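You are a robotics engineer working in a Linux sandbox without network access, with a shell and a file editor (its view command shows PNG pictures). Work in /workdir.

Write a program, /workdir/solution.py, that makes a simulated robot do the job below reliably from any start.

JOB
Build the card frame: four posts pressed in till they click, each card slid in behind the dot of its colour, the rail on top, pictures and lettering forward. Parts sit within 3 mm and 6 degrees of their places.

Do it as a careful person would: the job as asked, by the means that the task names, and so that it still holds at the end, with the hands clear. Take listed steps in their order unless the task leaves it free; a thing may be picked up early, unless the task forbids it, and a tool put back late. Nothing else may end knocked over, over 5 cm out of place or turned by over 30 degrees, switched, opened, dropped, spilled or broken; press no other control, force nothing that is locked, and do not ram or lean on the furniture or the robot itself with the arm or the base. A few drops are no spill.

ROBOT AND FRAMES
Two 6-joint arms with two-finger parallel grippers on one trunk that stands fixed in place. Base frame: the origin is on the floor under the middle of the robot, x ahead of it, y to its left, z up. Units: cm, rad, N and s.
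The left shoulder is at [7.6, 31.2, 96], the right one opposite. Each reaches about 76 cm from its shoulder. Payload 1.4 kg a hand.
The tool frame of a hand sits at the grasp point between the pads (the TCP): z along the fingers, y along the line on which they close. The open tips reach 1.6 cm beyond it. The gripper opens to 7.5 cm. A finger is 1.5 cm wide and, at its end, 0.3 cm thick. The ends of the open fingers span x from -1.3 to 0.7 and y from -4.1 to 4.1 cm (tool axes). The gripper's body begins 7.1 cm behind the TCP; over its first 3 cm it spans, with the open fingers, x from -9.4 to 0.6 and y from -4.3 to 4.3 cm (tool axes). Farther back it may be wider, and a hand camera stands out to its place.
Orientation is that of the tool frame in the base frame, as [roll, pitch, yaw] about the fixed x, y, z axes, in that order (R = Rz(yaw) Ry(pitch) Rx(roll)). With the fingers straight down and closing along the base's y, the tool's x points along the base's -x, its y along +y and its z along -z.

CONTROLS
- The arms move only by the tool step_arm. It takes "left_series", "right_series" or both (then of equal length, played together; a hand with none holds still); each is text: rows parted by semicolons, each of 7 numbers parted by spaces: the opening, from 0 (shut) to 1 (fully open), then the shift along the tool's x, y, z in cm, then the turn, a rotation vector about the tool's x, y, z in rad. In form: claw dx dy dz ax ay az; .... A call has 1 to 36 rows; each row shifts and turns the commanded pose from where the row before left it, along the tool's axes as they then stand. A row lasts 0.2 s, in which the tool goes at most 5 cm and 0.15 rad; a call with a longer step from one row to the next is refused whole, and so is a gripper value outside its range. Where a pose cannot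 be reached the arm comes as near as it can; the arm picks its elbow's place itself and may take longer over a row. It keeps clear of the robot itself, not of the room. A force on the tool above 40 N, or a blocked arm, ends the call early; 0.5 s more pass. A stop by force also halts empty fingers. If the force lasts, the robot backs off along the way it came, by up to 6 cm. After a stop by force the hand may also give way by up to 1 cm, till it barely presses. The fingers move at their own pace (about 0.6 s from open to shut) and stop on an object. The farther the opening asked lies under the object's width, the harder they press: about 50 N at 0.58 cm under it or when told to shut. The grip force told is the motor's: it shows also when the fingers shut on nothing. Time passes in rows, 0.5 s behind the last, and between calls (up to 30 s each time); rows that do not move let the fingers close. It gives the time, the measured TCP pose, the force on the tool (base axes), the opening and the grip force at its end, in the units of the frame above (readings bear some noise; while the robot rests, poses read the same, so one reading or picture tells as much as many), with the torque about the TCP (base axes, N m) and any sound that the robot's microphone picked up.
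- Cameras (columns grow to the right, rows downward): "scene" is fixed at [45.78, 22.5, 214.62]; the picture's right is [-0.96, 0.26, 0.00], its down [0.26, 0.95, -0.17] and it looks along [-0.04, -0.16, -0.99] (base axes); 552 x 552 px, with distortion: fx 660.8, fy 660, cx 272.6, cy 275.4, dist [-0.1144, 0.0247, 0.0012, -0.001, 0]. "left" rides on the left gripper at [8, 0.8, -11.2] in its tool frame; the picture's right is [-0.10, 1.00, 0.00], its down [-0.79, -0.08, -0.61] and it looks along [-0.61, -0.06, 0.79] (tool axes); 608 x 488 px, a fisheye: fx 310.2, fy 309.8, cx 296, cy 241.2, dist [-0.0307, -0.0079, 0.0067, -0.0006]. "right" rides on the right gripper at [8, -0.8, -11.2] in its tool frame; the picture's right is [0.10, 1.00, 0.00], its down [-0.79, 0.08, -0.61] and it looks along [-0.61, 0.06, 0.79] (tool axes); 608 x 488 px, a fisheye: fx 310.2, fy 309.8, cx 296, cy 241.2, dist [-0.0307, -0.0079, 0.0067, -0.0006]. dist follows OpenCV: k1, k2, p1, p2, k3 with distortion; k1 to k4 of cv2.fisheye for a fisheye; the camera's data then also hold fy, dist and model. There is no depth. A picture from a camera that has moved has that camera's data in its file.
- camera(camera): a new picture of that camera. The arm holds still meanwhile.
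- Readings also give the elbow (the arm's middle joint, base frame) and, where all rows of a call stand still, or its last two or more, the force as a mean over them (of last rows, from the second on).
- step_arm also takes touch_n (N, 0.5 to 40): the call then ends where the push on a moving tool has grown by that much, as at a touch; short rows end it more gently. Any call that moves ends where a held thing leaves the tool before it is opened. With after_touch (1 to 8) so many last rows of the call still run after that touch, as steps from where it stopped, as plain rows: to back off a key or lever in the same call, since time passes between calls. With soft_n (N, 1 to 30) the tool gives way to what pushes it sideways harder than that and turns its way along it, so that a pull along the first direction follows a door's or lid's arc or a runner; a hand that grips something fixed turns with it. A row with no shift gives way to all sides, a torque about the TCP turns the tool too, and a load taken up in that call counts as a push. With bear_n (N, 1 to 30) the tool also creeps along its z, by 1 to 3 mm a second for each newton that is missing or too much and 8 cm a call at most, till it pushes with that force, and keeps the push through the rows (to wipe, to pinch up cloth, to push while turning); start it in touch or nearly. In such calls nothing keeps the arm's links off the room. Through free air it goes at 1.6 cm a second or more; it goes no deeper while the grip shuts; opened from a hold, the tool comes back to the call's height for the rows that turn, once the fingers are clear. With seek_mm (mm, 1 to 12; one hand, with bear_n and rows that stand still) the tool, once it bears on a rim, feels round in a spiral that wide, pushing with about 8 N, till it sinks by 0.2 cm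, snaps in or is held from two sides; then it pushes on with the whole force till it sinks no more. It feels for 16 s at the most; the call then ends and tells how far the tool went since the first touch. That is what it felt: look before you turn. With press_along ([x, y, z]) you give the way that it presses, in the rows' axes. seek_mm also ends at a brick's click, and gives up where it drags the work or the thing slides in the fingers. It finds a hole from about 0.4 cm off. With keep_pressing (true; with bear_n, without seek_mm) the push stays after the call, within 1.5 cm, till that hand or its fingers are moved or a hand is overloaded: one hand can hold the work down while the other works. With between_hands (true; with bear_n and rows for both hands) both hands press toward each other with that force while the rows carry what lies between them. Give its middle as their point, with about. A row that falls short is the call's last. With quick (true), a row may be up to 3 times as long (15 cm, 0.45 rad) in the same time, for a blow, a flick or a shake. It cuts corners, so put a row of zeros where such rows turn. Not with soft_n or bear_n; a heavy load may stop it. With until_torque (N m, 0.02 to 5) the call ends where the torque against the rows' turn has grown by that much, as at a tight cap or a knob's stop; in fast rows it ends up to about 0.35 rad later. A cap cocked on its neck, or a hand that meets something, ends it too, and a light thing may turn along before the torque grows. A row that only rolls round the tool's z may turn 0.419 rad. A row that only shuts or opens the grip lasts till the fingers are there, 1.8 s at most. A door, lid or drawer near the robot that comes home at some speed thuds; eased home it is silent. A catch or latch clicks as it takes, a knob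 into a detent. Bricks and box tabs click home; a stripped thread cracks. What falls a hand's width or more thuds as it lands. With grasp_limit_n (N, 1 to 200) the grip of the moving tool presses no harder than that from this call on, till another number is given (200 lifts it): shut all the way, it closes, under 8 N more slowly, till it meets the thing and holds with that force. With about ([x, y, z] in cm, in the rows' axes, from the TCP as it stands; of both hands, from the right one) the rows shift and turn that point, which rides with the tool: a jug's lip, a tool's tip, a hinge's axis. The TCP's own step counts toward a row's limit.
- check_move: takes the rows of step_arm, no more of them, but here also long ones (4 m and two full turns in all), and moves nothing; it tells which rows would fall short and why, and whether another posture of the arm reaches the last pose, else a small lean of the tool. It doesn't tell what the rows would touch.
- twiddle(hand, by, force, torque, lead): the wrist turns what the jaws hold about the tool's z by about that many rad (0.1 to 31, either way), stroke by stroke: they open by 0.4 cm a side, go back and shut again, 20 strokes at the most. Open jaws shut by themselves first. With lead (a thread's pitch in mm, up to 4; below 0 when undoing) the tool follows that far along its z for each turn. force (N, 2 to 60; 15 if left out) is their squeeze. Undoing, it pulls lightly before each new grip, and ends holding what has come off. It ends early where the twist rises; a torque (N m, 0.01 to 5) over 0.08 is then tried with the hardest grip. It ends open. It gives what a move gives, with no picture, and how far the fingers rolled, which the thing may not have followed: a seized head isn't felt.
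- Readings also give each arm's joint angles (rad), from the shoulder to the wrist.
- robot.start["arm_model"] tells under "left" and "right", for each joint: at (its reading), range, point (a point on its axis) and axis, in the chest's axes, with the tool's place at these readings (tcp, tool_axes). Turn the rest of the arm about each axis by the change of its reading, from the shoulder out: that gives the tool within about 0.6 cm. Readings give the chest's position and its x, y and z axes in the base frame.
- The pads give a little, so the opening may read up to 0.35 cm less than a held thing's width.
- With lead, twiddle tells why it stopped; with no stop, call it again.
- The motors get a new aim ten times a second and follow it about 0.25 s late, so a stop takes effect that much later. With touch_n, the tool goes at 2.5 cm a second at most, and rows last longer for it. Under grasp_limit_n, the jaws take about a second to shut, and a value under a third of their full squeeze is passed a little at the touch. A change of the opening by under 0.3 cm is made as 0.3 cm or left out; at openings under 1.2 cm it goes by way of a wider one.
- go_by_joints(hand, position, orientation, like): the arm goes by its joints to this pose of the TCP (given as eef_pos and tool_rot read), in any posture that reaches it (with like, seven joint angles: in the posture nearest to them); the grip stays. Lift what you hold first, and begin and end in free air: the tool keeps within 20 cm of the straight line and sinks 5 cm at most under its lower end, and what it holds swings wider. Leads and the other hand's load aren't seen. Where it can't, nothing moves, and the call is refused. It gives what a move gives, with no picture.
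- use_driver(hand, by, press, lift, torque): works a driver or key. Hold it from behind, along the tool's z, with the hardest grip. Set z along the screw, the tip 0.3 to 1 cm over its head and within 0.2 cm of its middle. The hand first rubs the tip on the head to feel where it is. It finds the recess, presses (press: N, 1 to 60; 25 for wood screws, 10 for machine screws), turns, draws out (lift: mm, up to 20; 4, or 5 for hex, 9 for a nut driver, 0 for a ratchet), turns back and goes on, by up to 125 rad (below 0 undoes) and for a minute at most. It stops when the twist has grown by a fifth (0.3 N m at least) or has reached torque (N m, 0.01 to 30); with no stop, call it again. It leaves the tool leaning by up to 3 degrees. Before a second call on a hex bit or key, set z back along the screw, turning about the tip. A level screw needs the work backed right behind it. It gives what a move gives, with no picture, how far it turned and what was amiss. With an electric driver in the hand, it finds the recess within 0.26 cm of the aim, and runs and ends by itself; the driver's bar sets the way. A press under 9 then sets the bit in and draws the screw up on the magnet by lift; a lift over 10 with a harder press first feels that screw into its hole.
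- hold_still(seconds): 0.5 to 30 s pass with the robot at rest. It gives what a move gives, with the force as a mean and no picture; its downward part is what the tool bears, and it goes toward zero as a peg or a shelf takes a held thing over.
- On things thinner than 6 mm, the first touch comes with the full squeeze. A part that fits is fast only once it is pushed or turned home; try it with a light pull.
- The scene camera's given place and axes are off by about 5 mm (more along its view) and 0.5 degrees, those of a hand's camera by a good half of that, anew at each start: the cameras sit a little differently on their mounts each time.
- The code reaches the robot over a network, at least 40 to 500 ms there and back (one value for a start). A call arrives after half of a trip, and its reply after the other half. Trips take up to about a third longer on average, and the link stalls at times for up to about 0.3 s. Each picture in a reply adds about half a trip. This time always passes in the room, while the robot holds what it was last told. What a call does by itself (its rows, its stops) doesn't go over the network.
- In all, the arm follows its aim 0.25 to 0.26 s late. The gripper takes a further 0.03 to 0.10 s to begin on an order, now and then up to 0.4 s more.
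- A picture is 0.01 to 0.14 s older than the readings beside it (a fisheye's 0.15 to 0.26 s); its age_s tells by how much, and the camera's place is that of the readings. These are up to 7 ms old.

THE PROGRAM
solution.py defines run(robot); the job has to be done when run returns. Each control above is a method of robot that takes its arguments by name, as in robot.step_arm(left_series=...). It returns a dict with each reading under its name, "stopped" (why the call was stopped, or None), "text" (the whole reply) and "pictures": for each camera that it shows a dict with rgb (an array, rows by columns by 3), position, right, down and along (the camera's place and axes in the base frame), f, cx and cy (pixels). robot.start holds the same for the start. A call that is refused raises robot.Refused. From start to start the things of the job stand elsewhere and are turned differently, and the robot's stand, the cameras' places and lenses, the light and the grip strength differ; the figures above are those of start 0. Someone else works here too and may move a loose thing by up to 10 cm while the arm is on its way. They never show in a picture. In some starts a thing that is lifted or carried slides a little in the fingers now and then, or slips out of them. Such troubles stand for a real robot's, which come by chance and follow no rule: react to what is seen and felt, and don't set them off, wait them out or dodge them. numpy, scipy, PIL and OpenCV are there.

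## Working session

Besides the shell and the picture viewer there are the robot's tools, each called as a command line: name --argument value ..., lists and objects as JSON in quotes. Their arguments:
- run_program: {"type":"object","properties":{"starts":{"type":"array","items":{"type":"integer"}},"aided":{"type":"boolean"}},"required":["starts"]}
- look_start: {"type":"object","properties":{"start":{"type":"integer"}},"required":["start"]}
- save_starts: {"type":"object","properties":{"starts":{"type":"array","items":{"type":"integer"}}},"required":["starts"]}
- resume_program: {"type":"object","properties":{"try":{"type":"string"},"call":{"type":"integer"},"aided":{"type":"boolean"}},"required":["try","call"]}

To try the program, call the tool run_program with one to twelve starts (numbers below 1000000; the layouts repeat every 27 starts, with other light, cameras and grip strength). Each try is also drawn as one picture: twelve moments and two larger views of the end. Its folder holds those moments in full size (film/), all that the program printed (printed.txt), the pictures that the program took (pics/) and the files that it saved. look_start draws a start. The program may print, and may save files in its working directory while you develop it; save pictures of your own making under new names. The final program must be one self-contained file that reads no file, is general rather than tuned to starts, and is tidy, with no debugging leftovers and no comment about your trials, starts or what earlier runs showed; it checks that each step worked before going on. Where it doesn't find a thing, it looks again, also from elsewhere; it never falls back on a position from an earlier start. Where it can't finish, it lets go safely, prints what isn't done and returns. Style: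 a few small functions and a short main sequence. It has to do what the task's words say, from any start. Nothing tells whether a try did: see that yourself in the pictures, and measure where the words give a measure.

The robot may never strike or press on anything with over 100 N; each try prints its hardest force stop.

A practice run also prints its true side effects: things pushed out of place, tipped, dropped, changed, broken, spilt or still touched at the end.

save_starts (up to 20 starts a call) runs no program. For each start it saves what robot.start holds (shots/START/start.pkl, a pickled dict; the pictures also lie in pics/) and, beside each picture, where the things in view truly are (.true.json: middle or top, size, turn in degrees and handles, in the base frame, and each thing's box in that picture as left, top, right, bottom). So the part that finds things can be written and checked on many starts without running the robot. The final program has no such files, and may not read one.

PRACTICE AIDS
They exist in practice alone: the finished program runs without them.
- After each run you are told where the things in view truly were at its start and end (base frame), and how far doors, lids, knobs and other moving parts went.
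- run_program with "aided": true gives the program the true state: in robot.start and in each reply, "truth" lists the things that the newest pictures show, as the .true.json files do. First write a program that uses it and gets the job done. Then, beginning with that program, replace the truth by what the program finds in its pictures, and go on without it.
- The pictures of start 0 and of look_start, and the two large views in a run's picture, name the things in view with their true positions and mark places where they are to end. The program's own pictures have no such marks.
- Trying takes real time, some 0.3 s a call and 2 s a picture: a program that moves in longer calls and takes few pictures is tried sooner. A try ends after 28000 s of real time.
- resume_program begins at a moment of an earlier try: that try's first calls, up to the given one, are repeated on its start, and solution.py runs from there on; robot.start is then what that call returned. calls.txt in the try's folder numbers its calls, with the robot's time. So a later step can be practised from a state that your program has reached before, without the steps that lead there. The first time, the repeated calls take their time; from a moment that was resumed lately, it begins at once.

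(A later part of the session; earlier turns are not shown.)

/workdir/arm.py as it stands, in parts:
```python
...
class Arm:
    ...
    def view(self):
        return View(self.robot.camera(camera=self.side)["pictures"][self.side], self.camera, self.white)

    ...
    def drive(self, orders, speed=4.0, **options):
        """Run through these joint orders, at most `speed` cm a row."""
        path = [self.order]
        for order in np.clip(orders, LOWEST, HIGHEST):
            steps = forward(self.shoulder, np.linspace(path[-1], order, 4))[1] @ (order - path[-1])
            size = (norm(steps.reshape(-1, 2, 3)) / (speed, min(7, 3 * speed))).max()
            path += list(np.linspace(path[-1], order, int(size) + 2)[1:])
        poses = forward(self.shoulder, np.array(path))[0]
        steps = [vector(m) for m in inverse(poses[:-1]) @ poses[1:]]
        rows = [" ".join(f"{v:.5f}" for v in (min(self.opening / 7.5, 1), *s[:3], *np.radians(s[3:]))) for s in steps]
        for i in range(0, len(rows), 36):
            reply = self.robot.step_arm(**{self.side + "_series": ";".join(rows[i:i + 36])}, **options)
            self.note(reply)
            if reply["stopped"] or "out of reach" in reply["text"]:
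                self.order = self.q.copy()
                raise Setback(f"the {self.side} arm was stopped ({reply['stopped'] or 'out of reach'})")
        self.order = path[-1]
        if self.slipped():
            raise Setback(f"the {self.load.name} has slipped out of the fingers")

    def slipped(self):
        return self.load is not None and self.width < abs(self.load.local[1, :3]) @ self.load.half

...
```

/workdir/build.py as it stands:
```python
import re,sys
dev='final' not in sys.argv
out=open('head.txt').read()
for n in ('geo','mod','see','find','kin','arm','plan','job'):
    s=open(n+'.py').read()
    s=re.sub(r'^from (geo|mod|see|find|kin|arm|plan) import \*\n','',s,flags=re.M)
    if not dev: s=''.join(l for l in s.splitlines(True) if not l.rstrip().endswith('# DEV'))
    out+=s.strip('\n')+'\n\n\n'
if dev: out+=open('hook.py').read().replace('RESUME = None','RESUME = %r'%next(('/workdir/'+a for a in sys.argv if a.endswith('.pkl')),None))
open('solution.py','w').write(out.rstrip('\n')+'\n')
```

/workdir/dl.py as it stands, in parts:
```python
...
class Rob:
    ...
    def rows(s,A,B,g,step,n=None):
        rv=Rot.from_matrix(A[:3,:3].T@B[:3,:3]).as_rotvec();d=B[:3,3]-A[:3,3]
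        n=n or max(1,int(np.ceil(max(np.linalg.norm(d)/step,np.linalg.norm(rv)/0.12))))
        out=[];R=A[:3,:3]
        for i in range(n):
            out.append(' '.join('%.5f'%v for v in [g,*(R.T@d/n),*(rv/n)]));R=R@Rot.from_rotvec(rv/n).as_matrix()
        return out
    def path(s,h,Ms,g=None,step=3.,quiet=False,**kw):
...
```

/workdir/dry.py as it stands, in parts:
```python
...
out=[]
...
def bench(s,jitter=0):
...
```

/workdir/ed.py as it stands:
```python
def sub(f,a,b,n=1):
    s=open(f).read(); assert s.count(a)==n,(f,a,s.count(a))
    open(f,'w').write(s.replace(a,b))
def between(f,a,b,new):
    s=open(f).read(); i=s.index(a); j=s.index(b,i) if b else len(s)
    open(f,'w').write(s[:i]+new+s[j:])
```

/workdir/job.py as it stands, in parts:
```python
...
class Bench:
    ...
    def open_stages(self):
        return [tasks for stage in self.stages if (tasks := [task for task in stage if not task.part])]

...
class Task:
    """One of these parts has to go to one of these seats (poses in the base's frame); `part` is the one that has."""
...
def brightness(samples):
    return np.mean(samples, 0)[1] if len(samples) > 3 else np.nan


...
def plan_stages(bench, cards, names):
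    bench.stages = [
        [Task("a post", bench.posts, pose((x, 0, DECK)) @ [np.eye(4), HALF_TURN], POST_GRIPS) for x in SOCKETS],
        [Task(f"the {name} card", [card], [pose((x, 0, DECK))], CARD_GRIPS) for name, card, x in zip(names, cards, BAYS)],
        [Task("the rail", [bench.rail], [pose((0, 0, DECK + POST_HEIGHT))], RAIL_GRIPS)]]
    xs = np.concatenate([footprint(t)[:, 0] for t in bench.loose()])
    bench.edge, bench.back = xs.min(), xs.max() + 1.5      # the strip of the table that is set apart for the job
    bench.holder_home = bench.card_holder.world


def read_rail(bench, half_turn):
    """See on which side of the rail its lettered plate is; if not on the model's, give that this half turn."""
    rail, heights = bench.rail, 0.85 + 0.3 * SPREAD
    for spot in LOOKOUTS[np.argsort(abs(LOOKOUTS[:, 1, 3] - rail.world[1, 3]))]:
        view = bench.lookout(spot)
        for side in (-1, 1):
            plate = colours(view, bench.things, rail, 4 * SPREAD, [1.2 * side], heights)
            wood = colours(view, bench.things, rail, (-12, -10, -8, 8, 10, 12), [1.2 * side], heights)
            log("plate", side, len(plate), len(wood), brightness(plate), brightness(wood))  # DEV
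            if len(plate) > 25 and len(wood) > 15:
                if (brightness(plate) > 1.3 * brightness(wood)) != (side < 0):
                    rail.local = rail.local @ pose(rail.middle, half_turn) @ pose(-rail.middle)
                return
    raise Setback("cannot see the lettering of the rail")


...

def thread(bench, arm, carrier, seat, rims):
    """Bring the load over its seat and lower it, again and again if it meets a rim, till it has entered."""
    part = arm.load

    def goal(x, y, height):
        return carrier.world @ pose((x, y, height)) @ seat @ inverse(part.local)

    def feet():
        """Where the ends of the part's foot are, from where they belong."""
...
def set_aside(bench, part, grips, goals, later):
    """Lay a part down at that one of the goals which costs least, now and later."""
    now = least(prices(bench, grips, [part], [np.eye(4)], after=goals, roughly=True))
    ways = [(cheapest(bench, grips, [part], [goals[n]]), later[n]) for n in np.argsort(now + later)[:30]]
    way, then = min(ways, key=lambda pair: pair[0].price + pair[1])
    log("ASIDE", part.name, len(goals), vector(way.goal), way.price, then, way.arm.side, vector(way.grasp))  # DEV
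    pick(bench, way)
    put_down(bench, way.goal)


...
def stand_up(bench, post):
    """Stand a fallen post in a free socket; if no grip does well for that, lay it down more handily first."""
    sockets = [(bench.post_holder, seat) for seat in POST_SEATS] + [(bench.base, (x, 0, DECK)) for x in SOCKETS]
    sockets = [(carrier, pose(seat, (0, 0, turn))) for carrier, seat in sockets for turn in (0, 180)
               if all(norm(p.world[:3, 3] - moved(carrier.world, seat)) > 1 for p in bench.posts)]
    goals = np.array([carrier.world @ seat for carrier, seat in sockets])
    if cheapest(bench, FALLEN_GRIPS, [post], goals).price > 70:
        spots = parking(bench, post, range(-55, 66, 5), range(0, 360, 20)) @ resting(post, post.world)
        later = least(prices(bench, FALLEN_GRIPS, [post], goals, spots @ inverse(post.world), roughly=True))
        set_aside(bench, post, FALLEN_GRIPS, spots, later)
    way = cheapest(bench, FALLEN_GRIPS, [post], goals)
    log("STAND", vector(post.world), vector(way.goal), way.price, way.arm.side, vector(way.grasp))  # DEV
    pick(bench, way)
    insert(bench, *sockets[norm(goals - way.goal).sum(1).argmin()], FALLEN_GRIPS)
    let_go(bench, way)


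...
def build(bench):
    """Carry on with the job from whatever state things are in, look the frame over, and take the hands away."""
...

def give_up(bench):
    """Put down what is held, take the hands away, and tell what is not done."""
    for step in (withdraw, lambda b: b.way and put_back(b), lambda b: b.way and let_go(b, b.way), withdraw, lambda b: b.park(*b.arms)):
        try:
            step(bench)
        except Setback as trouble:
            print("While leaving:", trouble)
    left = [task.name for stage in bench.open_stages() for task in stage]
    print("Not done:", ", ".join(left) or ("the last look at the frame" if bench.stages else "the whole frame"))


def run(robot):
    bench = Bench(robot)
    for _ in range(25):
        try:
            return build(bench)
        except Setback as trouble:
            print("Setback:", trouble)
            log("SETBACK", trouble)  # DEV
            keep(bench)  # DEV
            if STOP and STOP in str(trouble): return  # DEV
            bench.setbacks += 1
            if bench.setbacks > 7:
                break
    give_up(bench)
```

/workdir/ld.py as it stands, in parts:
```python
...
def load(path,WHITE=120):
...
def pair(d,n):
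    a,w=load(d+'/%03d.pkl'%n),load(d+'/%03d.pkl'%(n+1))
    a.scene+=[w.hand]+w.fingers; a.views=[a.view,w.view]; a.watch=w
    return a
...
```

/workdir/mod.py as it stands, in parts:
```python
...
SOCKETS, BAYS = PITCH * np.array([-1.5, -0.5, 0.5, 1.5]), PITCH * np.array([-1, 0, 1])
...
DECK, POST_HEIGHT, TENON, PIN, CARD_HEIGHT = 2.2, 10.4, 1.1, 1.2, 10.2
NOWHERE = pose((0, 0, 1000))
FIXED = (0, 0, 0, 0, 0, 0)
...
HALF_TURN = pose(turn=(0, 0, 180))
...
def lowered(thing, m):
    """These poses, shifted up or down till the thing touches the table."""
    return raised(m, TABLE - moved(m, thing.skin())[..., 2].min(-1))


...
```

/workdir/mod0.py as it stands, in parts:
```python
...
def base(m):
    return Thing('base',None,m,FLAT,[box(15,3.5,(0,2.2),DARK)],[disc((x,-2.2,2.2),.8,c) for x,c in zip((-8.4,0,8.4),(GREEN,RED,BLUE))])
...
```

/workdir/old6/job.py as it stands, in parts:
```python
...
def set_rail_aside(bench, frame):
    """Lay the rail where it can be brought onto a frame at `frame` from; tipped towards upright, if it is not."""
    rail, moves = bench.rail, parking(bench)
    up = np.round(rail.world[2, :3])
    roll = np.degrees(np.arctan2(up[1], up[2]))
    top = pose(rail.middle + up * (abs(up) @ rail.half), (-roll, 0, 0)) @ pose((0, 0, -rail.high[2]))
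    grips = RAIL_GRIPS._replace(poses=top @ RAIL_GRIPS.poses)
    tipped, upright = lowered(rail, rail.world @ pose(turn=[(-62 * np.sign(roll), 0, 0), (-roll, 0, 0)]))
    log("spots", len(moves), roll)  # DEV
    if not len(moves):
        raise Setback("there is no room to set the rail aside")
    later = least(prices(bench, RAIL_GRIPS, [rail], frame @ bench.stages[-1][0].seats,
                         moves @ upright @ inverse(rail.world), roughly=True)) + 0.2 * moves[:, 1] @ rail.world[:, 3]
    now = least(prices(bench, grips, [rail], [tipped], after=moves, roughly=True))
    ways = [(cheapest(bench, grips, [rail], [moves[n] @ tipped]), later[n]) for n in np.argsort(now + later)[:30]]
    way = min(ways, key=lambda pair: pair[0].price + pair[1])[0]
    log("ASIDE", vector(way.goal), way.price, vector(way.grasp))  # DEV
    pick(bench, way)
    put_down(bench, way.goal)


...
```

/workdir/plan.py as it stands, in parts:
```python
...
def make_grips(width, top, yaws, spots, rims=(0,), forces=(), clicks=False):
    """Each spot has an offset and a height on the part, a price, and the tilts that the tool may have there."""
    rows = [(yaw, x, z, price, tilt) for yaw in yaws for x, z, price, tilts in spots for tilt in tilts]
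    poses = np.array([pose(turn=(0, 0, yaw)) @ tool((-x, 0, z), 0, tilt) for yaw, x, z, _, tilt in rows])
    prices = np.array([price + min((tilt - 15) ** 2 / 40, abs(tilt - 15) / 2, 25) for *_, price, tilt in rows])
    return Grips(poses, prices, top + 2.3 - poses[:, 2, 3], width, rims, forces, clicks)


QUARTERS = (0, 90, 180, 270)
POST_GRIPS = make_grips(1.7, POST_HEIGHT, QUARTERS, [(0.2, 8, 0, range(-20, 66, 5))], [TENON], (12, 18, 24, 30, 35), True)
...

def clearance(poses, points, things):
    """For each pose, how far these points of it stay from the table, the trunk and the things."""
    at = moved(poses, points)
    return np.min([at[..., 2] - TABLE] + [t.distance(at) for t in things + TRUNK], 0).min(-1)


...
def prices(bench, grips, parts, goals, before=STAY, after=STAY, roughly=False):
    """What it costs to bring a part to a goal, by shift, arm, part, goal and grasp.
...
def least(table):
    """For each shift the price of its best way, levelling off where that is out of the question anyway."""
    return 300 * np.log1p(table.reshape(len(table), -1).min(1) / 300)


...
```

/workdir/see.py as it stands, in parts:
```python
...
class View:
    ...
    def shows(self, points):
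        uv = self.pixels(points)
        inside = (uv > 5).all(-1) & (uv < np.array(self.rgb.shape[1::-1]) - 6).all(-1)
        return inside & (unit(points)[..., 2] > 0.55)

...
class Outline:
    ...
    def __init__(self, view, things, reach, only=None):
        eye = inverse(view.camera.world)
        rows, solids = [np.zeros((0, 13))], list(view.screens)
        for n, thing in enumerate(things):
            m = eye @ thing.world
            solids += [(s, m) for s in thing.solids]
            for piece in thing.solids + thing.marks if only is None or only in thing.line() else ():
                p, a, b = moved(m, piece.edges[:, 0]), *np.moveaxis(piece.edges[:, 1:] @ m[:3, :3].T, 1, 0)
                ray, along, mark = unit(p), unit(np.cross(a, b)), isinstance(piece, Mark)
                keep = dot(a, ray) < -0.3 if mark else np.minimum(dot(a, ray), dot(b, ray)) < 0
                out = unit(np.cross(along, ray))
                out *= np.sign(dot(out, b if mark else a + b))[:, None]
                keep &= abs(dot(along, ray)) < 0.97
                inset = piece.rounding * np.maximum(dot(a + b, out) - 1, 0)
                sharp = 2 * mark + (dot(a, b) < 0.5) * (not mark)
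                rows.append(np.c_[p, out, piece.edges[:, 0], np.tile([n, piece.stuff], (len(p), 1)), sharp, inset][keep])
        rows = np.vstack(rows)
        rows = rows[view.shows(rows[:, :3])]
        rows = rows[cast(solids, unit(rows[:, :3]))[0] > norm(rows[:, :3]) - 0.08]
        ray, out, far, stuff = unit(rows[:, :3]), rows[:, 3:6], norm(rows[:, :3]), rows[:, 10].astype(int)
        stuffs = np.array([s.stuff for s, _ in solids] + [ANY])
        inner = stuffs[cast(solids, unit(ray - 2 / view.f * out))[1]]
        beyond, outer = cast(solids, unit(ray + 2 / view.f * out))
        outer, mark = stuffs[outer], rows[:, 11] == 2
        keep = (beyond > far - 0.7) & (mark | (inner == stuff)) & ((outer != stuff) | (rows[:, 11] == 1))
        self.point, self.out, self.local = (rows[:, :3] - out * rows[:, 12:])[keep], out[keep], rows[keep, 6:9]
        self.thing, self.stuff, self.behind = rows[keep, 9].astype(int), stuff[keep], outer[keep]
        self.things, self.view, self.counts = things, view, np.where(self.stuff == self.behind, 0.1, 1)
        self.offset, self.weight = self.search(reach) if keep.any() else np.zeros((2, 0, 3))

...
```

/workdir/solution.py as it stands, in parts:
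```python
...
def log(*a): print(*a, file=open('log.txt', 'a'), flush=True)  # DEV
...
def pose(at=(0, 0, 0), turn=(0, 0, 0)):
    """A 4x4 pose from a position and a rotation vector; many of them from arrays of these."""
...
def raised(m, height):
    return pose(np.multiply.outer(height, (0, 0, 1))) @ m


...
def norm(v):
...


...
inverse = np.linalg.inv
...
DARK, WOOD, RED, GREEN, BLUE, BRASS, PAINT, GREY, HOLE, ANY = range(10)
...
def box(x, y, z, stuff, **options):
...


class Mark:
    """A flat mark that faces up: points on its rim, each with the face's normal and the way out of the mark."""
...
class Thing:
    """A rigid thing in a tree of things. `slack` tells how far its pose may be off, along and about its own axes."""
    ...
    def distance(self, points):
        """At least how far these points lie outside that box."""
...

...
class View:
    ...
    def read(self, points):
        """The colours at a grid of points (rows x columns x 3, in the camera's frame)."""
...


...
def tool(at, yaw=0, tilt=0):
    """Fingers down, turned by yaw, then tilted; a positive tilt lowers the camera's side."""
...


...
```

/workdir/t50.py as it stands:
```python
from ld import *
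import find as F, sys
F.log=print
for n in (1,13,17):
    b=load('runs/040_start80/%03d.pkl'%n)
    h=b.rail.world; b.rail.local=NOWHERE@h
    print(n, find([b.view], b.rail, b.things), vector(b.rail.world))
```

View /workdir/v/a.png

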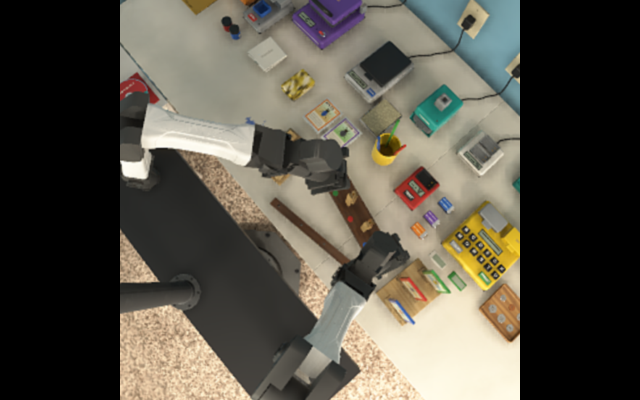

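```bash
cd /workdir && python3 build.py final && wc solution.py && awk 'length>120 {print FILENAME":"FNR": "length": "$0}' solution.py | cut -c1-190; grep -nE "\b(log|shot|keep|peek|STOP|DEV)\b" solution.py | cut -c1-140; python3 - <<'EOF'
import ast,collections
src=open('/workdir/solution.py').read(); t=ast.parse(src)
names=collections.Counter(n.id for n in ast.walk(t) if isinstance(n,ast.Name) and isinstance(n.ctx,ast.Load))
attrs=collections.Counter(n.attr for n in ast.walk(t) if isinstance(n,ast.Attribute) and isinstance(n.ctx,ast.Load))
for n in ast.walk(t):
    if isinstance(n,(ast.FunctionDef,ast.ClassDef)) and not names[n.name] and not attrs[n.name] and not n.name.startswith('__'): print('unused def',n.name)
    if isinstance(n,ast.Attribute) and isinstance(n.ctx,ast.Store) and not attrs[n.attr]: print('unused attr',n.attr)
    if isinstance(n,ast.Name) and isinstance(n.ctx,ast.Store) and not names[n.id] and n.id!='_': print('unused name',n.id)
for f in ast.walk(t):
    if isinstance(f,ast.FunctionDef):
        loads={n.id for n in ast.walk(f) if isinstance(n,ast.Name) and isinstance(n.ctx,ast.Load)}
        st={n.id for n in ast.walk(f) if isinstance(n,ast.Name) and isinstance(n.ctx,ast.Store)}|{a.arg for a in f.args.args}
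        u=st-loads-{'_','self'}
        if u: print(f.name,u)
        if f.end_lineno-f.lineno>27: print('long',f.name,f.end_lineno-f.lineno)
EOF
```

```text
 1567 10296 78198 solution.py
solution.py:162: 128:     marks = [Mark((x, -2.2, DECK + 0.03), 0.8, PAINT) for x in BAYS] + [Mark((x, 0, DECK), (0.43, 0.62), HOLE) for x in SOCKETS]
solution.py:274: 121:         seen = self.read(spots[None, self.shows(spots)])[0] if self.shows(spots).sum() > 100 else self.rgb.reshape(-1, 3)
solution.py:346: 121:                 rows.append(np.c_[p, out, piece.edges[:, 0], np.tile([n, piece.stuff], (len(p), 1)), sharp, inset][keep])
solution.py:366: 122:         colours = sum(self.view.read(across + k * np.cross(ray, self.out)[:, None] / self.view.f) for k in (-1, 0, 1)) / 3
solution.py:519: 122:     """What speaks against a loose thing's place: it reaches into others, lies on them, or hardly stands out from them."""
solution.py:521: 121:     merged = [t.distance(under) < 0.7 for t in others if t.parent is None and t.solids[0].stuff == thing.solids[0].stuff]
solution.py:801: 122: POST_GRIPS = make_grips(1.7, POST_HEIGHT, QUARTERS, [(0.2, 8, 0, range(-20, 66, 5))], [TENON], (12, 18, 24, 30, 35), True)
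solution.py:804: 123: HANDLE_GRIPS = make_grips(1.7, POST_HEIGHT, QUARTERS, [(0.2, 4.5, 0, range(20, 61, 10)), (0.2, 8, 15, range(-10, 61, 10))])
solution.py:805: 121: CARD_GRIPS = make_grips(0.7, CARD_HEIGHT, (0, 180), [(0.3, 8.2, 0, range(-30, 26, 5)), (0.1, 9.2, 8, range(-45, 31, 5))],
solution.py:807: 130: RAIL_GRIPS = make_grips(2.4, 1.7, (0, 180), [(x, 2.0, x * x / 2, range(-15, 41, 5)) for x in range(-8, 9, 2)], [PIN], (5, 12, 20))
solution.py:856: 121:     poses = np.array([tool((*(load.mean(0)[:2] + (x, side * y)), z), -side * yaw, tilt) for x, y, z, yaw, tilt in spots])
solution.py:1126: 122:         [Task(f"the {name} card", [card], [pose((x, 0, DECK))], CARD_GRIPS) for name, card, x in zip(names, cards, BAYS)],
solution.py:1182: 125:                 total += least(prices(bench, task.grips, parts, bench.base.world @ seats, before, after)) * (0.4 if n else 1)
solution.py:1279: 121:         target = middle + 0.055 * np.sqrt(max(attempt - 1, 0)) * np.array([np.cos(2.4 * attempt), np.sin(2.4 * attempt)])
solution.py:1395: 125:     set_aside(bench, rail, RAIL_GRIPS._replace(poses=top @ RAIL_GRIPS.poses), moves @ raised(tipped, 0.7 * bool(tip)), later)
solution.py:1420: 128:     handling = np.min([least(prices(bench, grips, [h], [h.world], after=moves)) + 3 * norm(h.local[:2, 3]) for h in handles], 0)
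solution.py:1548: 135:     for step in (withdraw, lambda b: b.way and put_back(b), lambda b: b.way and let_go(b, b.way), withdraw, lambda b: b.park(*b.arms)):
307:    r, g, b = np.moveaxis(np.log(np.maximum(colours, 0) + 0.03), -1, 0)
340:                keep = dot(a, ray) < -0.3 if mark else np.minimum(dot(a, ray), dot(b, ray)) < 0
343:                keep &= abs(dot(along, ray)) < 0.97
346:                rows.append(np.c_[p, out, piece.edges[:, 0], np.tile([n, piece.stuff], (len(p), 1)), sharp, inset][keep])
355:        keep = (beyond > far - 0.7) & (mark | (inner == stuff)) & ((outer != stuff) | (rows[:, 11] == 1))
356:        self.point, self.out, self.local = (rows[:, :3] - out * rows[:, 12:])[keep], out[keep], rows[keep, 6:9]
357:        self.thing, self.stuff, self.behind = rows[keep, 9].astype(int), stuff[keep], outer[keep]
359:        self.offset, self.weight = self.search(reach) if keep.any() else np.zeros((2, 0, 3))
409:    return np.log(total).sum() / 4 - 0.5 * ((x + prior) ** 2).sum(), x
unused def run
unused name then
long thread 38
set_aside {'then'}
long __init__ 28
```

```bash
cd /workdir && for d in runs/0[2-4]*; do if [ -f $d/log.txt ] && head -20 $d/log.txt | grep -q "'dot'"; then n=$(grep -c "^grasp off" $d/log.txt); dr=$(awk '/^grasp off/{k++} /^DROP/{printf "%s@%d ", $2, k} /SLID/{printf "slid@%d ", k}' $d/log.txt); [ -n "$dr" ] && echo "$d n=$n $dr"; fi; done; ls -d runs/0[2-4]* | wc -l
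```

```text
runs/023_start3 n=10 slid@8 
runs/023_start5 n=11 slid@1 post@1 rail@3 
runs/024_start14 n=9 slid@4 slid@4 
runs/024_start26 n=9 slid@6 slid@7 slid@7 slid@7 slid@7 
runs/024_start9 n=4 slid@4 
runs/030_start12 n=2 rail@2 
runs/030_start15 n=9 slid@3 
runs/030_start20 n=4 post@1 
runs/030_start21 n=4 slid@4 slid@4 slid@4 slid@4 
runs/030_start22 n=9 slid@5 
runs/030_start25 n=2 rail@2 
runs/033_start12 n=13 rail@2 
runs/033_start2 n=10 slid@3 
runs/033_start5 n=9 slid@3 slid@5 
runs/038_start41 n=4 slid@4 
runs/038_start57 n=11 rail@5 
runs/038_start80 n=11 rail@2 slid@3 
80
```

```bash
cd /workdir && for d in runs/02[3-9]* runs/03[0-8]* runs/045*; do if [ -f $d/log.txt ] && head -20 $d/log.txt | grep -q "'dot'"; then awk -v d=$d '/^ASIDE rail/{if(g)print d,g,r; s=$0; sub(/.*(left|right) /,"",s); g=s; r=""} /^DROP rail/{if(g)r="DROP " $0} /^(DRAG|TASK)/{if(g)print d,g,r; g=""} END{if(g)print d,g,r}' $d/log.txt; fi; done | sed -E 's/runs\///; s/ +/ /g' | cut -c1-150
```

```text
033_start0 [ 0. 0. 2. 0. 165. 0.] 
033_start1 [ 0. 0. 2. 0. 165. 0.] 
033_start12 [ 0. 0. 2. 0. 165. 0.] DROP DROP rail left [ 36. 1.74 93.44 110.41 127.3 -14.79] 94.9
033_start12 [ 0. 1.5 0.85 -5.45 124.72 -124.72] 
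033_start12 [ 0. 1.5 0.85 89.44 -11.77 -11.77] 
033_start12 [ 0. 1.5 0.85 -0. 127.28 -127.28] 
033_start12 [ 0. 1.5 0.85 -0. 127.28 -127.28] 
033_start2 [ 0. 0. 2. 0. 165. 0.] 
033_start25 [ 0. 0. 2. 0. 165. 0.] 
033_start5 [ 0. 0. 2. 0. 165. 0.] 
033_start6 [ 0. 0. 2. 0. 165. 0.] 
033_start8 [ 0. 0. 2. 0. 165. 0.] 
033_start9 [ 0. 0. 2. 0. 160. 0.] 
038_start30 [ 0. 0. 2. 0. 165. 0.] 
038_start37 [ 0. 0. 2. 0. 165. 0.] 
038_start41 [ 0. 0. 2. 0. 165. 0.] 
038_start50 [ 0. 0. 2. 0. 165. 0.] 
038_start53 [ 0. 0. 2. 0. 160. 0.] 
038_start57 [ 0. 0. 2. 0. 165. 0.] DROP DROP rail left [ 37.52 8. 79.85 113.88 123.83 -14.81] 256.4
038_start57 [ 0. 0. 2. 0. 160. 0.] 
038_start68 [ 0. 0. 2. 0. 165. 0.] 
038_start77 [ 0. 0. 2. 0. 165. 0.] 
038_start80 [ 0. 0. 2. 0. 160. 0.] DROP DROP rail left [ 35.44 -7.37 91.9 121.22 113.52 -20.74] 114.5
038_start80 [ -4. -0. -0.3 31.26 0. 177.27] 
038_start80 [ 2. -1.5 0.85 -89. -15.69 15.69] 
045_start117 [ 0. 0. 2. 0. 160. 0.] 
045_start122 [ 0. 0. 2. 0. 165. 0.] 
045_start123 [ 0. 0. 2. 0. 165. 0.] 
045_start124 [ 0. 0. 2. 0. 165. 0.] 
045_start125 [ 0. 0. 2. 0. 165. 0.] 
045_start127 [ 0. 0. 2. 0. 165. 0.] 
045_start130 [ 0. 0. 2. 0. 165. 0.] 
045_start131 [ 0. 0. 2. 0. 165. 0.] 
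045_start134 [ 0. 0. 2. 0. 160. 0.] 
```

```bash
cd /workdir && grep -nE "(o|outline|self|lines\[0\])\.local" see.py find.py job.py plan.py hook.py | cut -c1-140; cat > head.txt <<'EOF'
"""Build the card frame: four posts pressed into the base, each card behind the dot of its colour, the rail on top.

The program keeps a model of the parts and fits its edges to the pictures; the same fits tell where the soft arms truly
are. Each part is taken by the arm and grip that suit its place best, and where a place is out of reach, the base or
the card holder is first drawn nearer. While one hand threads a part in, the other looks on from the side. A step that
does not check out is a setback: the hands withdraw, all things are looked for again, and the job goes on from there.
"""
EOF
cat > e10.py <<'EOF'
from ed import *
sub('mod.py','''    marks = [Mark((x, -2.2, DECK + 0.03), 0.8, PAINT) for x in BAYS] + [Mark((x, 0, DECK), (0.43, 0.62), HOLE) for x in SOCKETS]
    return Thing("base", None, NOWHERE, FIXED, [box(15, 3.5, (0, DECK), DARK, rounding=0.17)], marks)''',
'''    dots = [Mark((x, -2.2, DECK + 0.03), 0.8, PAINT) for x in BAYS]
    sockets = [Mark((x, 0, DECK), (0.43, 0.62), HOLE) for x in SOCKETS]
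    return Thing("base", None, NOWHERE, FIXED, [box(15, 3.5, (0, DECK), DARK, rounding=0.17)], dots + sockets)''')
sub('see.py','''        seen = self.read(spots[None, self.shows(spots)])[0] if self.shows(spots).sum() > 100 else self.rgb.reshape(-1, 3)
''','''        spots = spots[self.shows(spots)]
        seen = self.read(spots[None])[0] if len(spots) > 100 else self.rgb.reshape(-1, 3)
''')
sub('see.py','''        rows, solids = [np.zeros((0, 13))], list(view.screens)''','''        rows, solids = [np.zeros((0, 10))], list(view.screens)''')
sub('see.py','''np.c_[p, out, piece.edges[:, 0], np.tile(''','''np.c_[p, out, np.tile(''')
sub('see.py','''rows[:, 10].astype(int)''','''rows[:, 7].astype(int)''')
sub('see.py','''rows[:, 11] == 2''','''rows[:, 8] == 2''')
sub('see.py','''(rows[:, 11] == 1)''','''(rows[:, 8] == 1)''')
sub('see.py','''        self.point, self.out, self.local = (rows[:, :3] - out * rows[:, 12:])[keep], out[keep], rows[keep, 6:9]
        self.thing, self.stuff, self.behind = rows[keep, 9].astype(int)''','''        self.point, self.out = (rows[:, :3] - out * rows[:, 9:])[keep], out[keep]
        self.thing, self.stuff, self.behind = rows[keep, 6].astype(int)''')
sub('see.py','''        colours = sum(self.view.read(across + k * np.cross(ray, self.out)[:, None] / self.view.f) for k in (-1, 0, 1)) / 3
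''','''        along = np.cross(ray, self.out)[:, None] / self.view.f
        colours = sum(self.view.read(across + k * along) for k in (-1, 0, 1)) / 3
''')
sub('find.py','''    """What speaks against a loose thing's place: it reaches into others, lies on them, or hardly stands out from them."""''',
'''    """What speaks against a loose thing's place: it reaches into others, lies on them, or merges with their colour."""''')
sub('find.py','''    merged = [t.distance(under) < 0.7 for t in others if t.parent is None and t.solids[0].stuff == thing.solids[0].stuff]
''','''    merged = [t.distance(under) < 0.7 for t in others if not t.parent and t.solids[0].stuff == thing.solids[0].stuff]
''')
between('plan.py','POST_GRIPS = ','\n\ndef clearance','''POST_GRIPS = make_grips(1.7, POST_HEIGHT, QUARTERS, [(0.2, 8, 0, range(-20, 66, 5))],
                        rims=[TENON], forces=(12, 18, 24, 30, 35), clicks=True)
FALLEN_GRIPS = make_grips(1.7, POST_HEIGHT, QUARTERS,
                          [(1, 8, 0, range(50, 121, 10)), (-1, 8, 0, range(-120, -49, 10))],
                          rims=[TENON], forces=(4,), clicks=True)
HANDLE_GRIPS = make_grips(1.7, POST_HEIGHT, QUARTERS,
                          [(0.2, 4.5, 0, range(20, 61, 10)), (0.2, 8, 15, range(-10, 61, 10))])
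CARD_GRIPS = make_grips(0.7, CARD_HEIGHT, (0, 180),
                        [(0.3, 8.2, 0, range(-30, 26, 5)), (0.1, 9.2, 8, range(-45, 31, 5))],
                        rims=[POST_HEIGHT + PIN, POST_HEIGHT], forces=(3, 7))
RAIL_GRIPS = make_grips(2.4, 1.7, (0, 180), [(x, 2.0, x * x / 2, range(-15, 41, 5)) for x in range(-8, 9, 2)],
                        rims=[PIN], forces=(5, 12, 20))
''')
sub('plan.py','''    poses = np.array([tool((*(load.mean(0)[:2] + (x, side * y)), z), -side * yaw, tilt) for x, y, z, yaw, tilt in spots])
''','''    spots = spots * (1, side, 1, -side, 1) + (*load.mean(0)[:2], 0, 0, 0)
    poses = np.array([tool(spot[:3], *spot[3:]) for spot in spots])
''')
sub('job.py','''        [Task("a post", bench.posts, pose((x, 0, DECK)) @ [np.eye(4), HALF_TURN], POST_GRIPS) for x in SOCKETS],
        [Task(f"the {name} card", [card], [pose((x, 0, DECK))], CARD_GRIPS) for name, card, x in zip(names, cards, BAYS)],
''','''        [Task("a post", bench.posts, pose((x, 0, DECK)) @ [np.eye(4), HALF_TURN], POST_GRIPS) for x in SOCKETS],
        [Task(f"the {name} card", [card], [pose((x, 0, DECK))], CARD_GRIPS)
         for name, card, x in zip(names, cards, BAYS)],
''')
sub('job.py','''                total += least(prices(bench, task.grips, parts, bench.base.world @ seats, before, after)) * (0.4 if n else 1)
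''','''                table = prices(bench, task.grips, parts, bench.base.world @ seats, before, after)
                total += least(table) * (0.4 if n else 1)
''')
sub('job.py','''        target = middle + 0.055 * np.sqrt(max(attempt - 1, 0)) * np.array([np.cos(2.4 * attempt), np.sin(2.4 * attempt)])
''','''        target = middle + spiral(attempt)
''')
sub('job.py','''def thread(bench''','''def spiral(n):
    """The nth of the points that spread evenly round the origin, further and further out."""
    return 0.055 * np.sqrt(max(n - 1, 0)) * np.array([np.cos(2.4 * n), np.sin(2.4 * n)])


def thread(bench''')
sub('job.py','''    set_aside(bench, rail, RAIL_GRIPS._replace(poses=top @ RAIL_GRIPS.poses), moves @ raised(tipped, 0.7 * bool(tip)), later)
''','''    grips = RAIL_GRIPS._replace(poses=top @ RAIL_GRIPS.poses)
    set_aside(bench, rail, grips, moves @ raised(tipped, 0.7 * bool(tip)), later)
''')
sub('job.py','''    handling = np.min([least(prices(bench, grips, [h], [h.world], after=moves)) + 3 * norm(h.local[:2, 3]) for h in handles], 0)
''','''    handling = np.min([least(prices(bench, grips, [h], [h.world], after=moves)) + 3 * norm(h.local[:2, 3])
                       for h in handles], 0)
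''')
sub('job.py','''    way, then = min(ways, key=lambda pair: pair[0].price + pair[1])
''','''    way = min(ways, key=lambda pair: pair[0].price + pair[1])[0]
''')
sub('job.py','''way.price, then, way.arm.side''','''way.price, way.arm.side''')
sub('job.py','''    return np.mean(samples, 0)[1] if len(samples) > 3 else np.nan
''','''    return np.mean(samples, 0)[1]
''')
sub('job.py','''            log("plate", side, len(plate), len(wood), brightness(plate), brightness(wood))  # DEV
            if len(plate) > 25 and len(wood) > 15:
''','''            if len(plate) > 25 and len(wood) > 15:
                log("plate", side, len(plate), len(wood), brightness(plate), brightness(wood))  # DEV
''')
between('job.py','def give_up(bench):','def run(robot)','''def give_up(bench):
    """Return what is held, or else lower it where it is; take the hands away, and tell what is not done."""
    def attempt(step, *arguments, **options):
        try:
            step(*arguments, **options)
        except (Setback, bench.robot.Refused) as trouble:
            print("While leaving:", trouble)

    attempt(withdraw, bench)
    if bench.way:
        attempt(put_back, bench)
        attempt(withdraw, bench)
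    if way := bench.way:
        attempt(way.arm.move, lowered(way.part, way.part.world) @ inverse(way.part.local), touch_n=15)
        attempt(let_go, bench, way)
    attempt(bench.park, *bench.arms)
    left = [task.name for stage in bench.open_stages() for task in stage]
    print("Not done:", ", ".join(left) or ("the last look at the frame" if bench.stages else "the whole frame"))


''')
sub('job.py','''            return build(bench)
        except Setback as trouble:''','''            return build(bench)
        except (Setback, robot.Refused) as trouble:''')
sub('arm.py','''(reply['stopped'] or 'out of reach')''' if False else '''        self.order = path[-1]
        if self.slipped():''','''            self.order = path[min(i + 36, len(rows))]
        if self.slipped():''')
EOF
python3 e10.py; python3 build.py final; awk 'length>120 {print FILENAME":"FNR": "length": "$0}' solution.py | cut -c1-190; sed -n '/def drive/,/def slipped/p' solution.py; python3 t50.py; grep -n "Refused" dry.py
```

```text
see.py:106:        self.point, self.out, self.local = (rows[:, :3] - out * rows[:, 12:])[keep], out[keep], rows[keep, 6:9]
    def drive(self, orders, speed=4.0, **options):
        """Run through these joint orders, at most `speed` cm a row."""
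        path = [self.order]
        for order in np.clip(orders, LOWEST, HIGHEST):
            steps = forward(self.shoulder, np.linspace(path[-1], order, 4))[1] @ (order - path[-1])
            size = (norm(steps.reshape(-1, 2, 3)) / (speed, min(7, 3 * speed))).max()
            path += list(np.linspace(path[-1], order, int(size) + 2)[1:])
        poses = forward(self.shoulder, np.array(path))[0]
        steps = [vector(m) for m in inverse(poses[:-1]) @ poses[1:]]
        rows = [" ".join(f"{v:.5f}" for v in (min(self.opening / 7.5, 1), *s[:3], *np.radians(s[3:]))) for s in steps]
        for i in range(0, len(rows), 36):
            reply = self.robot.step_arm(**{self.side + "_series": ";".join(rows[i:i + 36])}, **options)
            self.note(reply)
            if reply["stopped"] or "out of reach" in reply["text"]:
                self.order = self.q.copy()
                raise Setback(f"the {self.side} arm was stopped ({reply['stopped'] or 'out of reach'})")
            self.order = path[min(i + 36, len(rows))]
        if self.slipped():
            raise Setback(f"the {self.load.name} has slipped out of the fingers")

    def slipped(self):
find rail [0.98 0.98 0.71 0.71 0.68 0.68]
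1 True [ 42.62  -9.37  75.    -0.    -0.   -95.94]
find rail [0.68 0.5  0.5  0.48 0.47 0.35]
13 False [  51.05   -9.82 1077.87   79.27  -55.63  -61.29]
find rail [0.68 0.49 0.47 0.45 0.45 0.32]
17 False [  46.93   -7.86 1077.92  -72.03   62.62  -56.81]
```

```bash
cd /workdir && grep -E "^(down|SETBACK|TRUTH|find)|rail 0" runs/045_start127/log.txt | sed -E "s/^TRUTH.*\('rail', ([^)]*)\).*/TRUTH rail \1/" | cut -c1-170 | tail -14; grep -H "not where" runs/0[2-4]*/log.txt | sed -E 's/runs\///; s/\/log.txt//' | sort | uniq -c
```

```text
find rail [0.89 0.89 0.73 0.73 0.68 0.54]
TASK the rail 0.0 left 7.044737997746491 [  0.   0.   2.   0. 160.   0.] t 486.0
look 89 l t490 0.94 153 rail 0.94 153 s0.94 jump [ 0.11  0.59 -0.02  0.31 -0.06 -0.2 ]
look 90 l t494 0.92 158 rail 0.92 158 s0.92 jump [ 0.24 -0.22  0.11  0.43 -0.02  0.2 ]
look 92 l t511 0.82 281 base 0.97 42 s0.97 rail 0.78 115 s0.76 jump [ 0.03 -0.12  0.1   0.01 -0.37  0.12]
look 93 r t513 0.84 1247 base 0.94 183 s0.84 rail 0.74 153 s0.73 jump [-0.   -0.19  0.01 -0.01 -0.14 -0.05]
look 94 l t522 0.83 264 base 0.98 42 s0.98 rail 0.79 112 s0.77 jump [-0.21 -0.22 -0.08  0.16 -0.01 -0.36]
look 95 r t513 0.86 1144 base 0.94 183 s0.86 rail 0.77 163 s0.76 jump [-0.03  0.02  0.03  0.07 -0.03 -0.04]
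look 96 l t529 0.85 250 base 0.97 40 s0.97 rail 0.81 112 s0.80 jump [-0.03 -0.01 -0.03 -0.    0.09 -0.08]
look 97 r t513 0.85 1117 base 0.94 183 s0.86 rail 0.76 165 s0.75 jump [-0.01  0.02 -0.01 -0.02 -0.01 -0.04]
look 98 l t539 0.91 284 rail 0.90 139 s0.91 jump [0.14 0.19 0.05 0.09 0.19 0.2 ]
look 99 r t513 0.87 1048 rail 0.82 190 s0.81 jump [ 0.02  0.02  0.04 -0.04  0.1  -0.02]
look 100 l t545 0.89 1022 post 0.92 79 s0.92 post 0.78 72 s0.79 post 0.87 72 s0.88 post 0.90 52 s0.91 card 0.94 21 s0.95 card 0.88 20 s0.90 card 0.90 19 s0.92 rail 0.84 1
look 101 r t550 0.87 1214 post 0.96 64 s0.96 post 0.88 72 s0.88 post 0.86 76 s0.87 post 0.88 130 s0.89 card 0.97 20 s0.97 card 0.90 21 s0.92 card 0.94 21 s0.95 rail 0.77 
      3 023_start3:SETBACK the base is not where it was
      2 023_start3:SETBACK the card is not where it was
      1 023_start5:SETBACK the base is not where it was
      1 023_start7:SETBACK the rail is not where it was
      1 024_start26:SETBACK the base is not where it was
      1 024_start26:SETBACK the rail is not where it was
      1 024_start9:SETBACK the post is not where it was
      1 027_start26:SETBACK the base is not where it was
      1 030_start15:SETBACK the base is not where it was
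      1 030_start22:SETBACK the rail is not where it was
      1 030_start25:SETBACK the post is not where it was
      1 033_start25:SETBACK the post is not where it was
      1 033_start6:SETBACK the base is not where it was
      1 038_start41:SETBACK the post is not where it was
      2 040_start80:SETBACK the rail is not where it was
      1 041_start80:SETBACK the rail is not where it was
      1 042_start80:SETBACK the rail is not where it was
      1 043_start80:SETBACK the rail is not where it was
      1 044_start80:SETBACK the rail is not where it was
      1 045_start127:SETBACK the rail is not where it was
```

```bash
cd /workdir && for d in 045_start127 033_start6 033_start25 030_start15; do echo == $d; grep -m1 -B4 -A3 "not where" runs/$d/log.txt | sed -E "s/\('(card|post)'[^)]*\),? ?//g" | cut -c1-230;  grep -E "^(down|stands)" runs/$d/log.txt | cut -c1-90; done
```

```text
== 045_start127
look 85 l t471 0.80 209 rail 0.80 209 s0.82 jump [-0.15 -0.83  0.31 -1.57  0.63 -0.28]
miss [ 0.01 -0.72  1.02 -1.5   0.5  -0.31]
miss [ 0.09  0.2   0.31  0.11 -0.23  0.12]
look 86 l t475 0.11 156 rail 0.11 156 s0.13 (rail 0.11 156) jump [-0.11 -0.02  0.09  0.04  0.05  1.63]
SETBACK the rail is not where it was
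KEEP state_475.pkl
TRUTH [('base', 42.3, -5.2, 76.1, -90.0, 0), ('rail', 51.4, 52.5, 75.8, 113.0, 0), ('hold', 48.0, -30.6, 76.3, -107.0, 0), ('hold', 49.7, 25.3, 76.1, -92.0, 0)]
find rail [0.89 0.89 0.73 0.73 0.68 0.54]
down [ 48.32  47.49  74.86   0.38   0.29 115.05] [-2.  -0.6  4.1]
stands [ 41.13  -4.92  75.     0.     0.   -89.38]
stands [  47.16  -30.25   75.     -0.     -0.   -106.12]
== 033_start6
lag [-0.62 -1.35 -0.04  2.4  -3.48 -0.59] [ 2.6 -0.4 -2.1] [-0.27 -0.01  1.59 -1.29 -6.36  0.13]
lag [-0.37 -1.06 -0.38  2.15 -3.37 -0.77] [ 1.8 -0.4 -1.1] [-0.32 -0.01  1.59 -1.27 -6.07 -0.16]
dragged [ 39.64  -3.13  75.     0.    -0.   -92.52]
look 20 l t138 0.63 1145 base 0.24 268 s0.36 (base 0.37 364) jump [-0.04  0.27 -0.27  0.12 -0.28  0.28]
SETBACK the base is not where it was
KEEP state_138.pkl
TRUTH [('base', 40.9, -1.9, 76.1, -93.0, 0), ('rail', 51.2, 43.0, 75.8, 101.0, 0), ('hold', 48.0, -30.8, 76.3, -97.0, 0), ('hold', 46.4, 21.2, 76.1, -100.0, 0)]
find base [0.68 0.96 0.58 0.96 0.32 0.36 0.34 0.44 0.56 0.52]
down [ 50.81  42.4   74.91   0.     0.51 100.68] [-1.6  0.1  5.7]
stands [ 39.91  -5.36  75.    -0.     0.   -91.71]
== 033_start25
TASK a post 4.2 left 5.157169968570517 [   0.2    -0.      8.   -175.73    0.     38.96] t 22.5
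look 6 l t31 0.80 841 post 0.77 67 s0.77 (rail 0.39 188) jump [ 0.04  0.01  0.29 -0.3   0.54  0.66]
miss [-0.08  0.26  0.59 -0.13  0.79  0.28]
look 7 l t34 0.73 753 post 0.17 48 s0.19 (rail 0.26 122) jump [ 0.09  0.05 -0.08 -0.14 -0.19 -0.01]
SETBACK the post is not where it was
KEEP state_34.pkl
TRUTH [('base', 52.3, -1.4, 76.1, 104.0, 0), ('rail', 39.5, -1.8, 75.8, -99.0, 0), ('hold', 45.6, -31.5, 76.3, -79.0, 0), ('hold', 47.2, 22.1, 76.1, -100.0, 0)]
look 8 None t0 0.88 1420
down [ 49.49  45.06  76.15   0.65  -0.31 -69.41] [ 0.9 -0.4 11.8]
stands [37.67 -0.65 75.   -0.   -0.   88.55]
== 030_start15
KEEP state_336.pkl
shift base 113.50822394613003 92.06925001566292 [ 0. -3.  0.] 92.06925001566292 [ 0. -3.  0.]
DRAG base [ 38.25  -6.25  75.    -0.     0.   -87.62] [ 38.25  -9.25  75.    -0.     0.   -87.62] 0.625 left [ -0.2   0.    4.5   0.  160.    0. ]
look 44 l t344 0.32 518 post 0.38 107 s0.40 (base 0.31 452) jump [-0.64 -0.33 -0.3  -0.45  0.39  0.72]
SETBACK the base is not where it was
KEEP state_344.pkl
TRUTH [('base', 38.7, 6.1, 76.1, -86.0, 0), ('rail', 50.8, 43.0, 75.8, -62.0, 0), ('hold', 47.0, -30.4, 76.3, -65.0, 0), ('hold', 45.6, 24.8, 76.1, -113.0, 0)]
find base [0.68 0.32 0.8  0.92 0.4  0.43 0.41 0.45 0.55 0.64]
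down [ 50.66  42.56  74.94   0.06   0.21 -62.83] [-1.4 -1.   3.8]
stands [ 38.32  -6.21  75.    -0.     0.   -87.71]
stands [ 38.21  -3.31  75.     0.     0.   -86.21]
stands [ 43.86 -30.33  75.    -0.    -0.   -89.59]
```

```bash
cd /workdir && python3 build.py && cp geo.py mod.py see.py find.py kin.py arm.py plan.py job.py old8/
```

```text
(no output)
```

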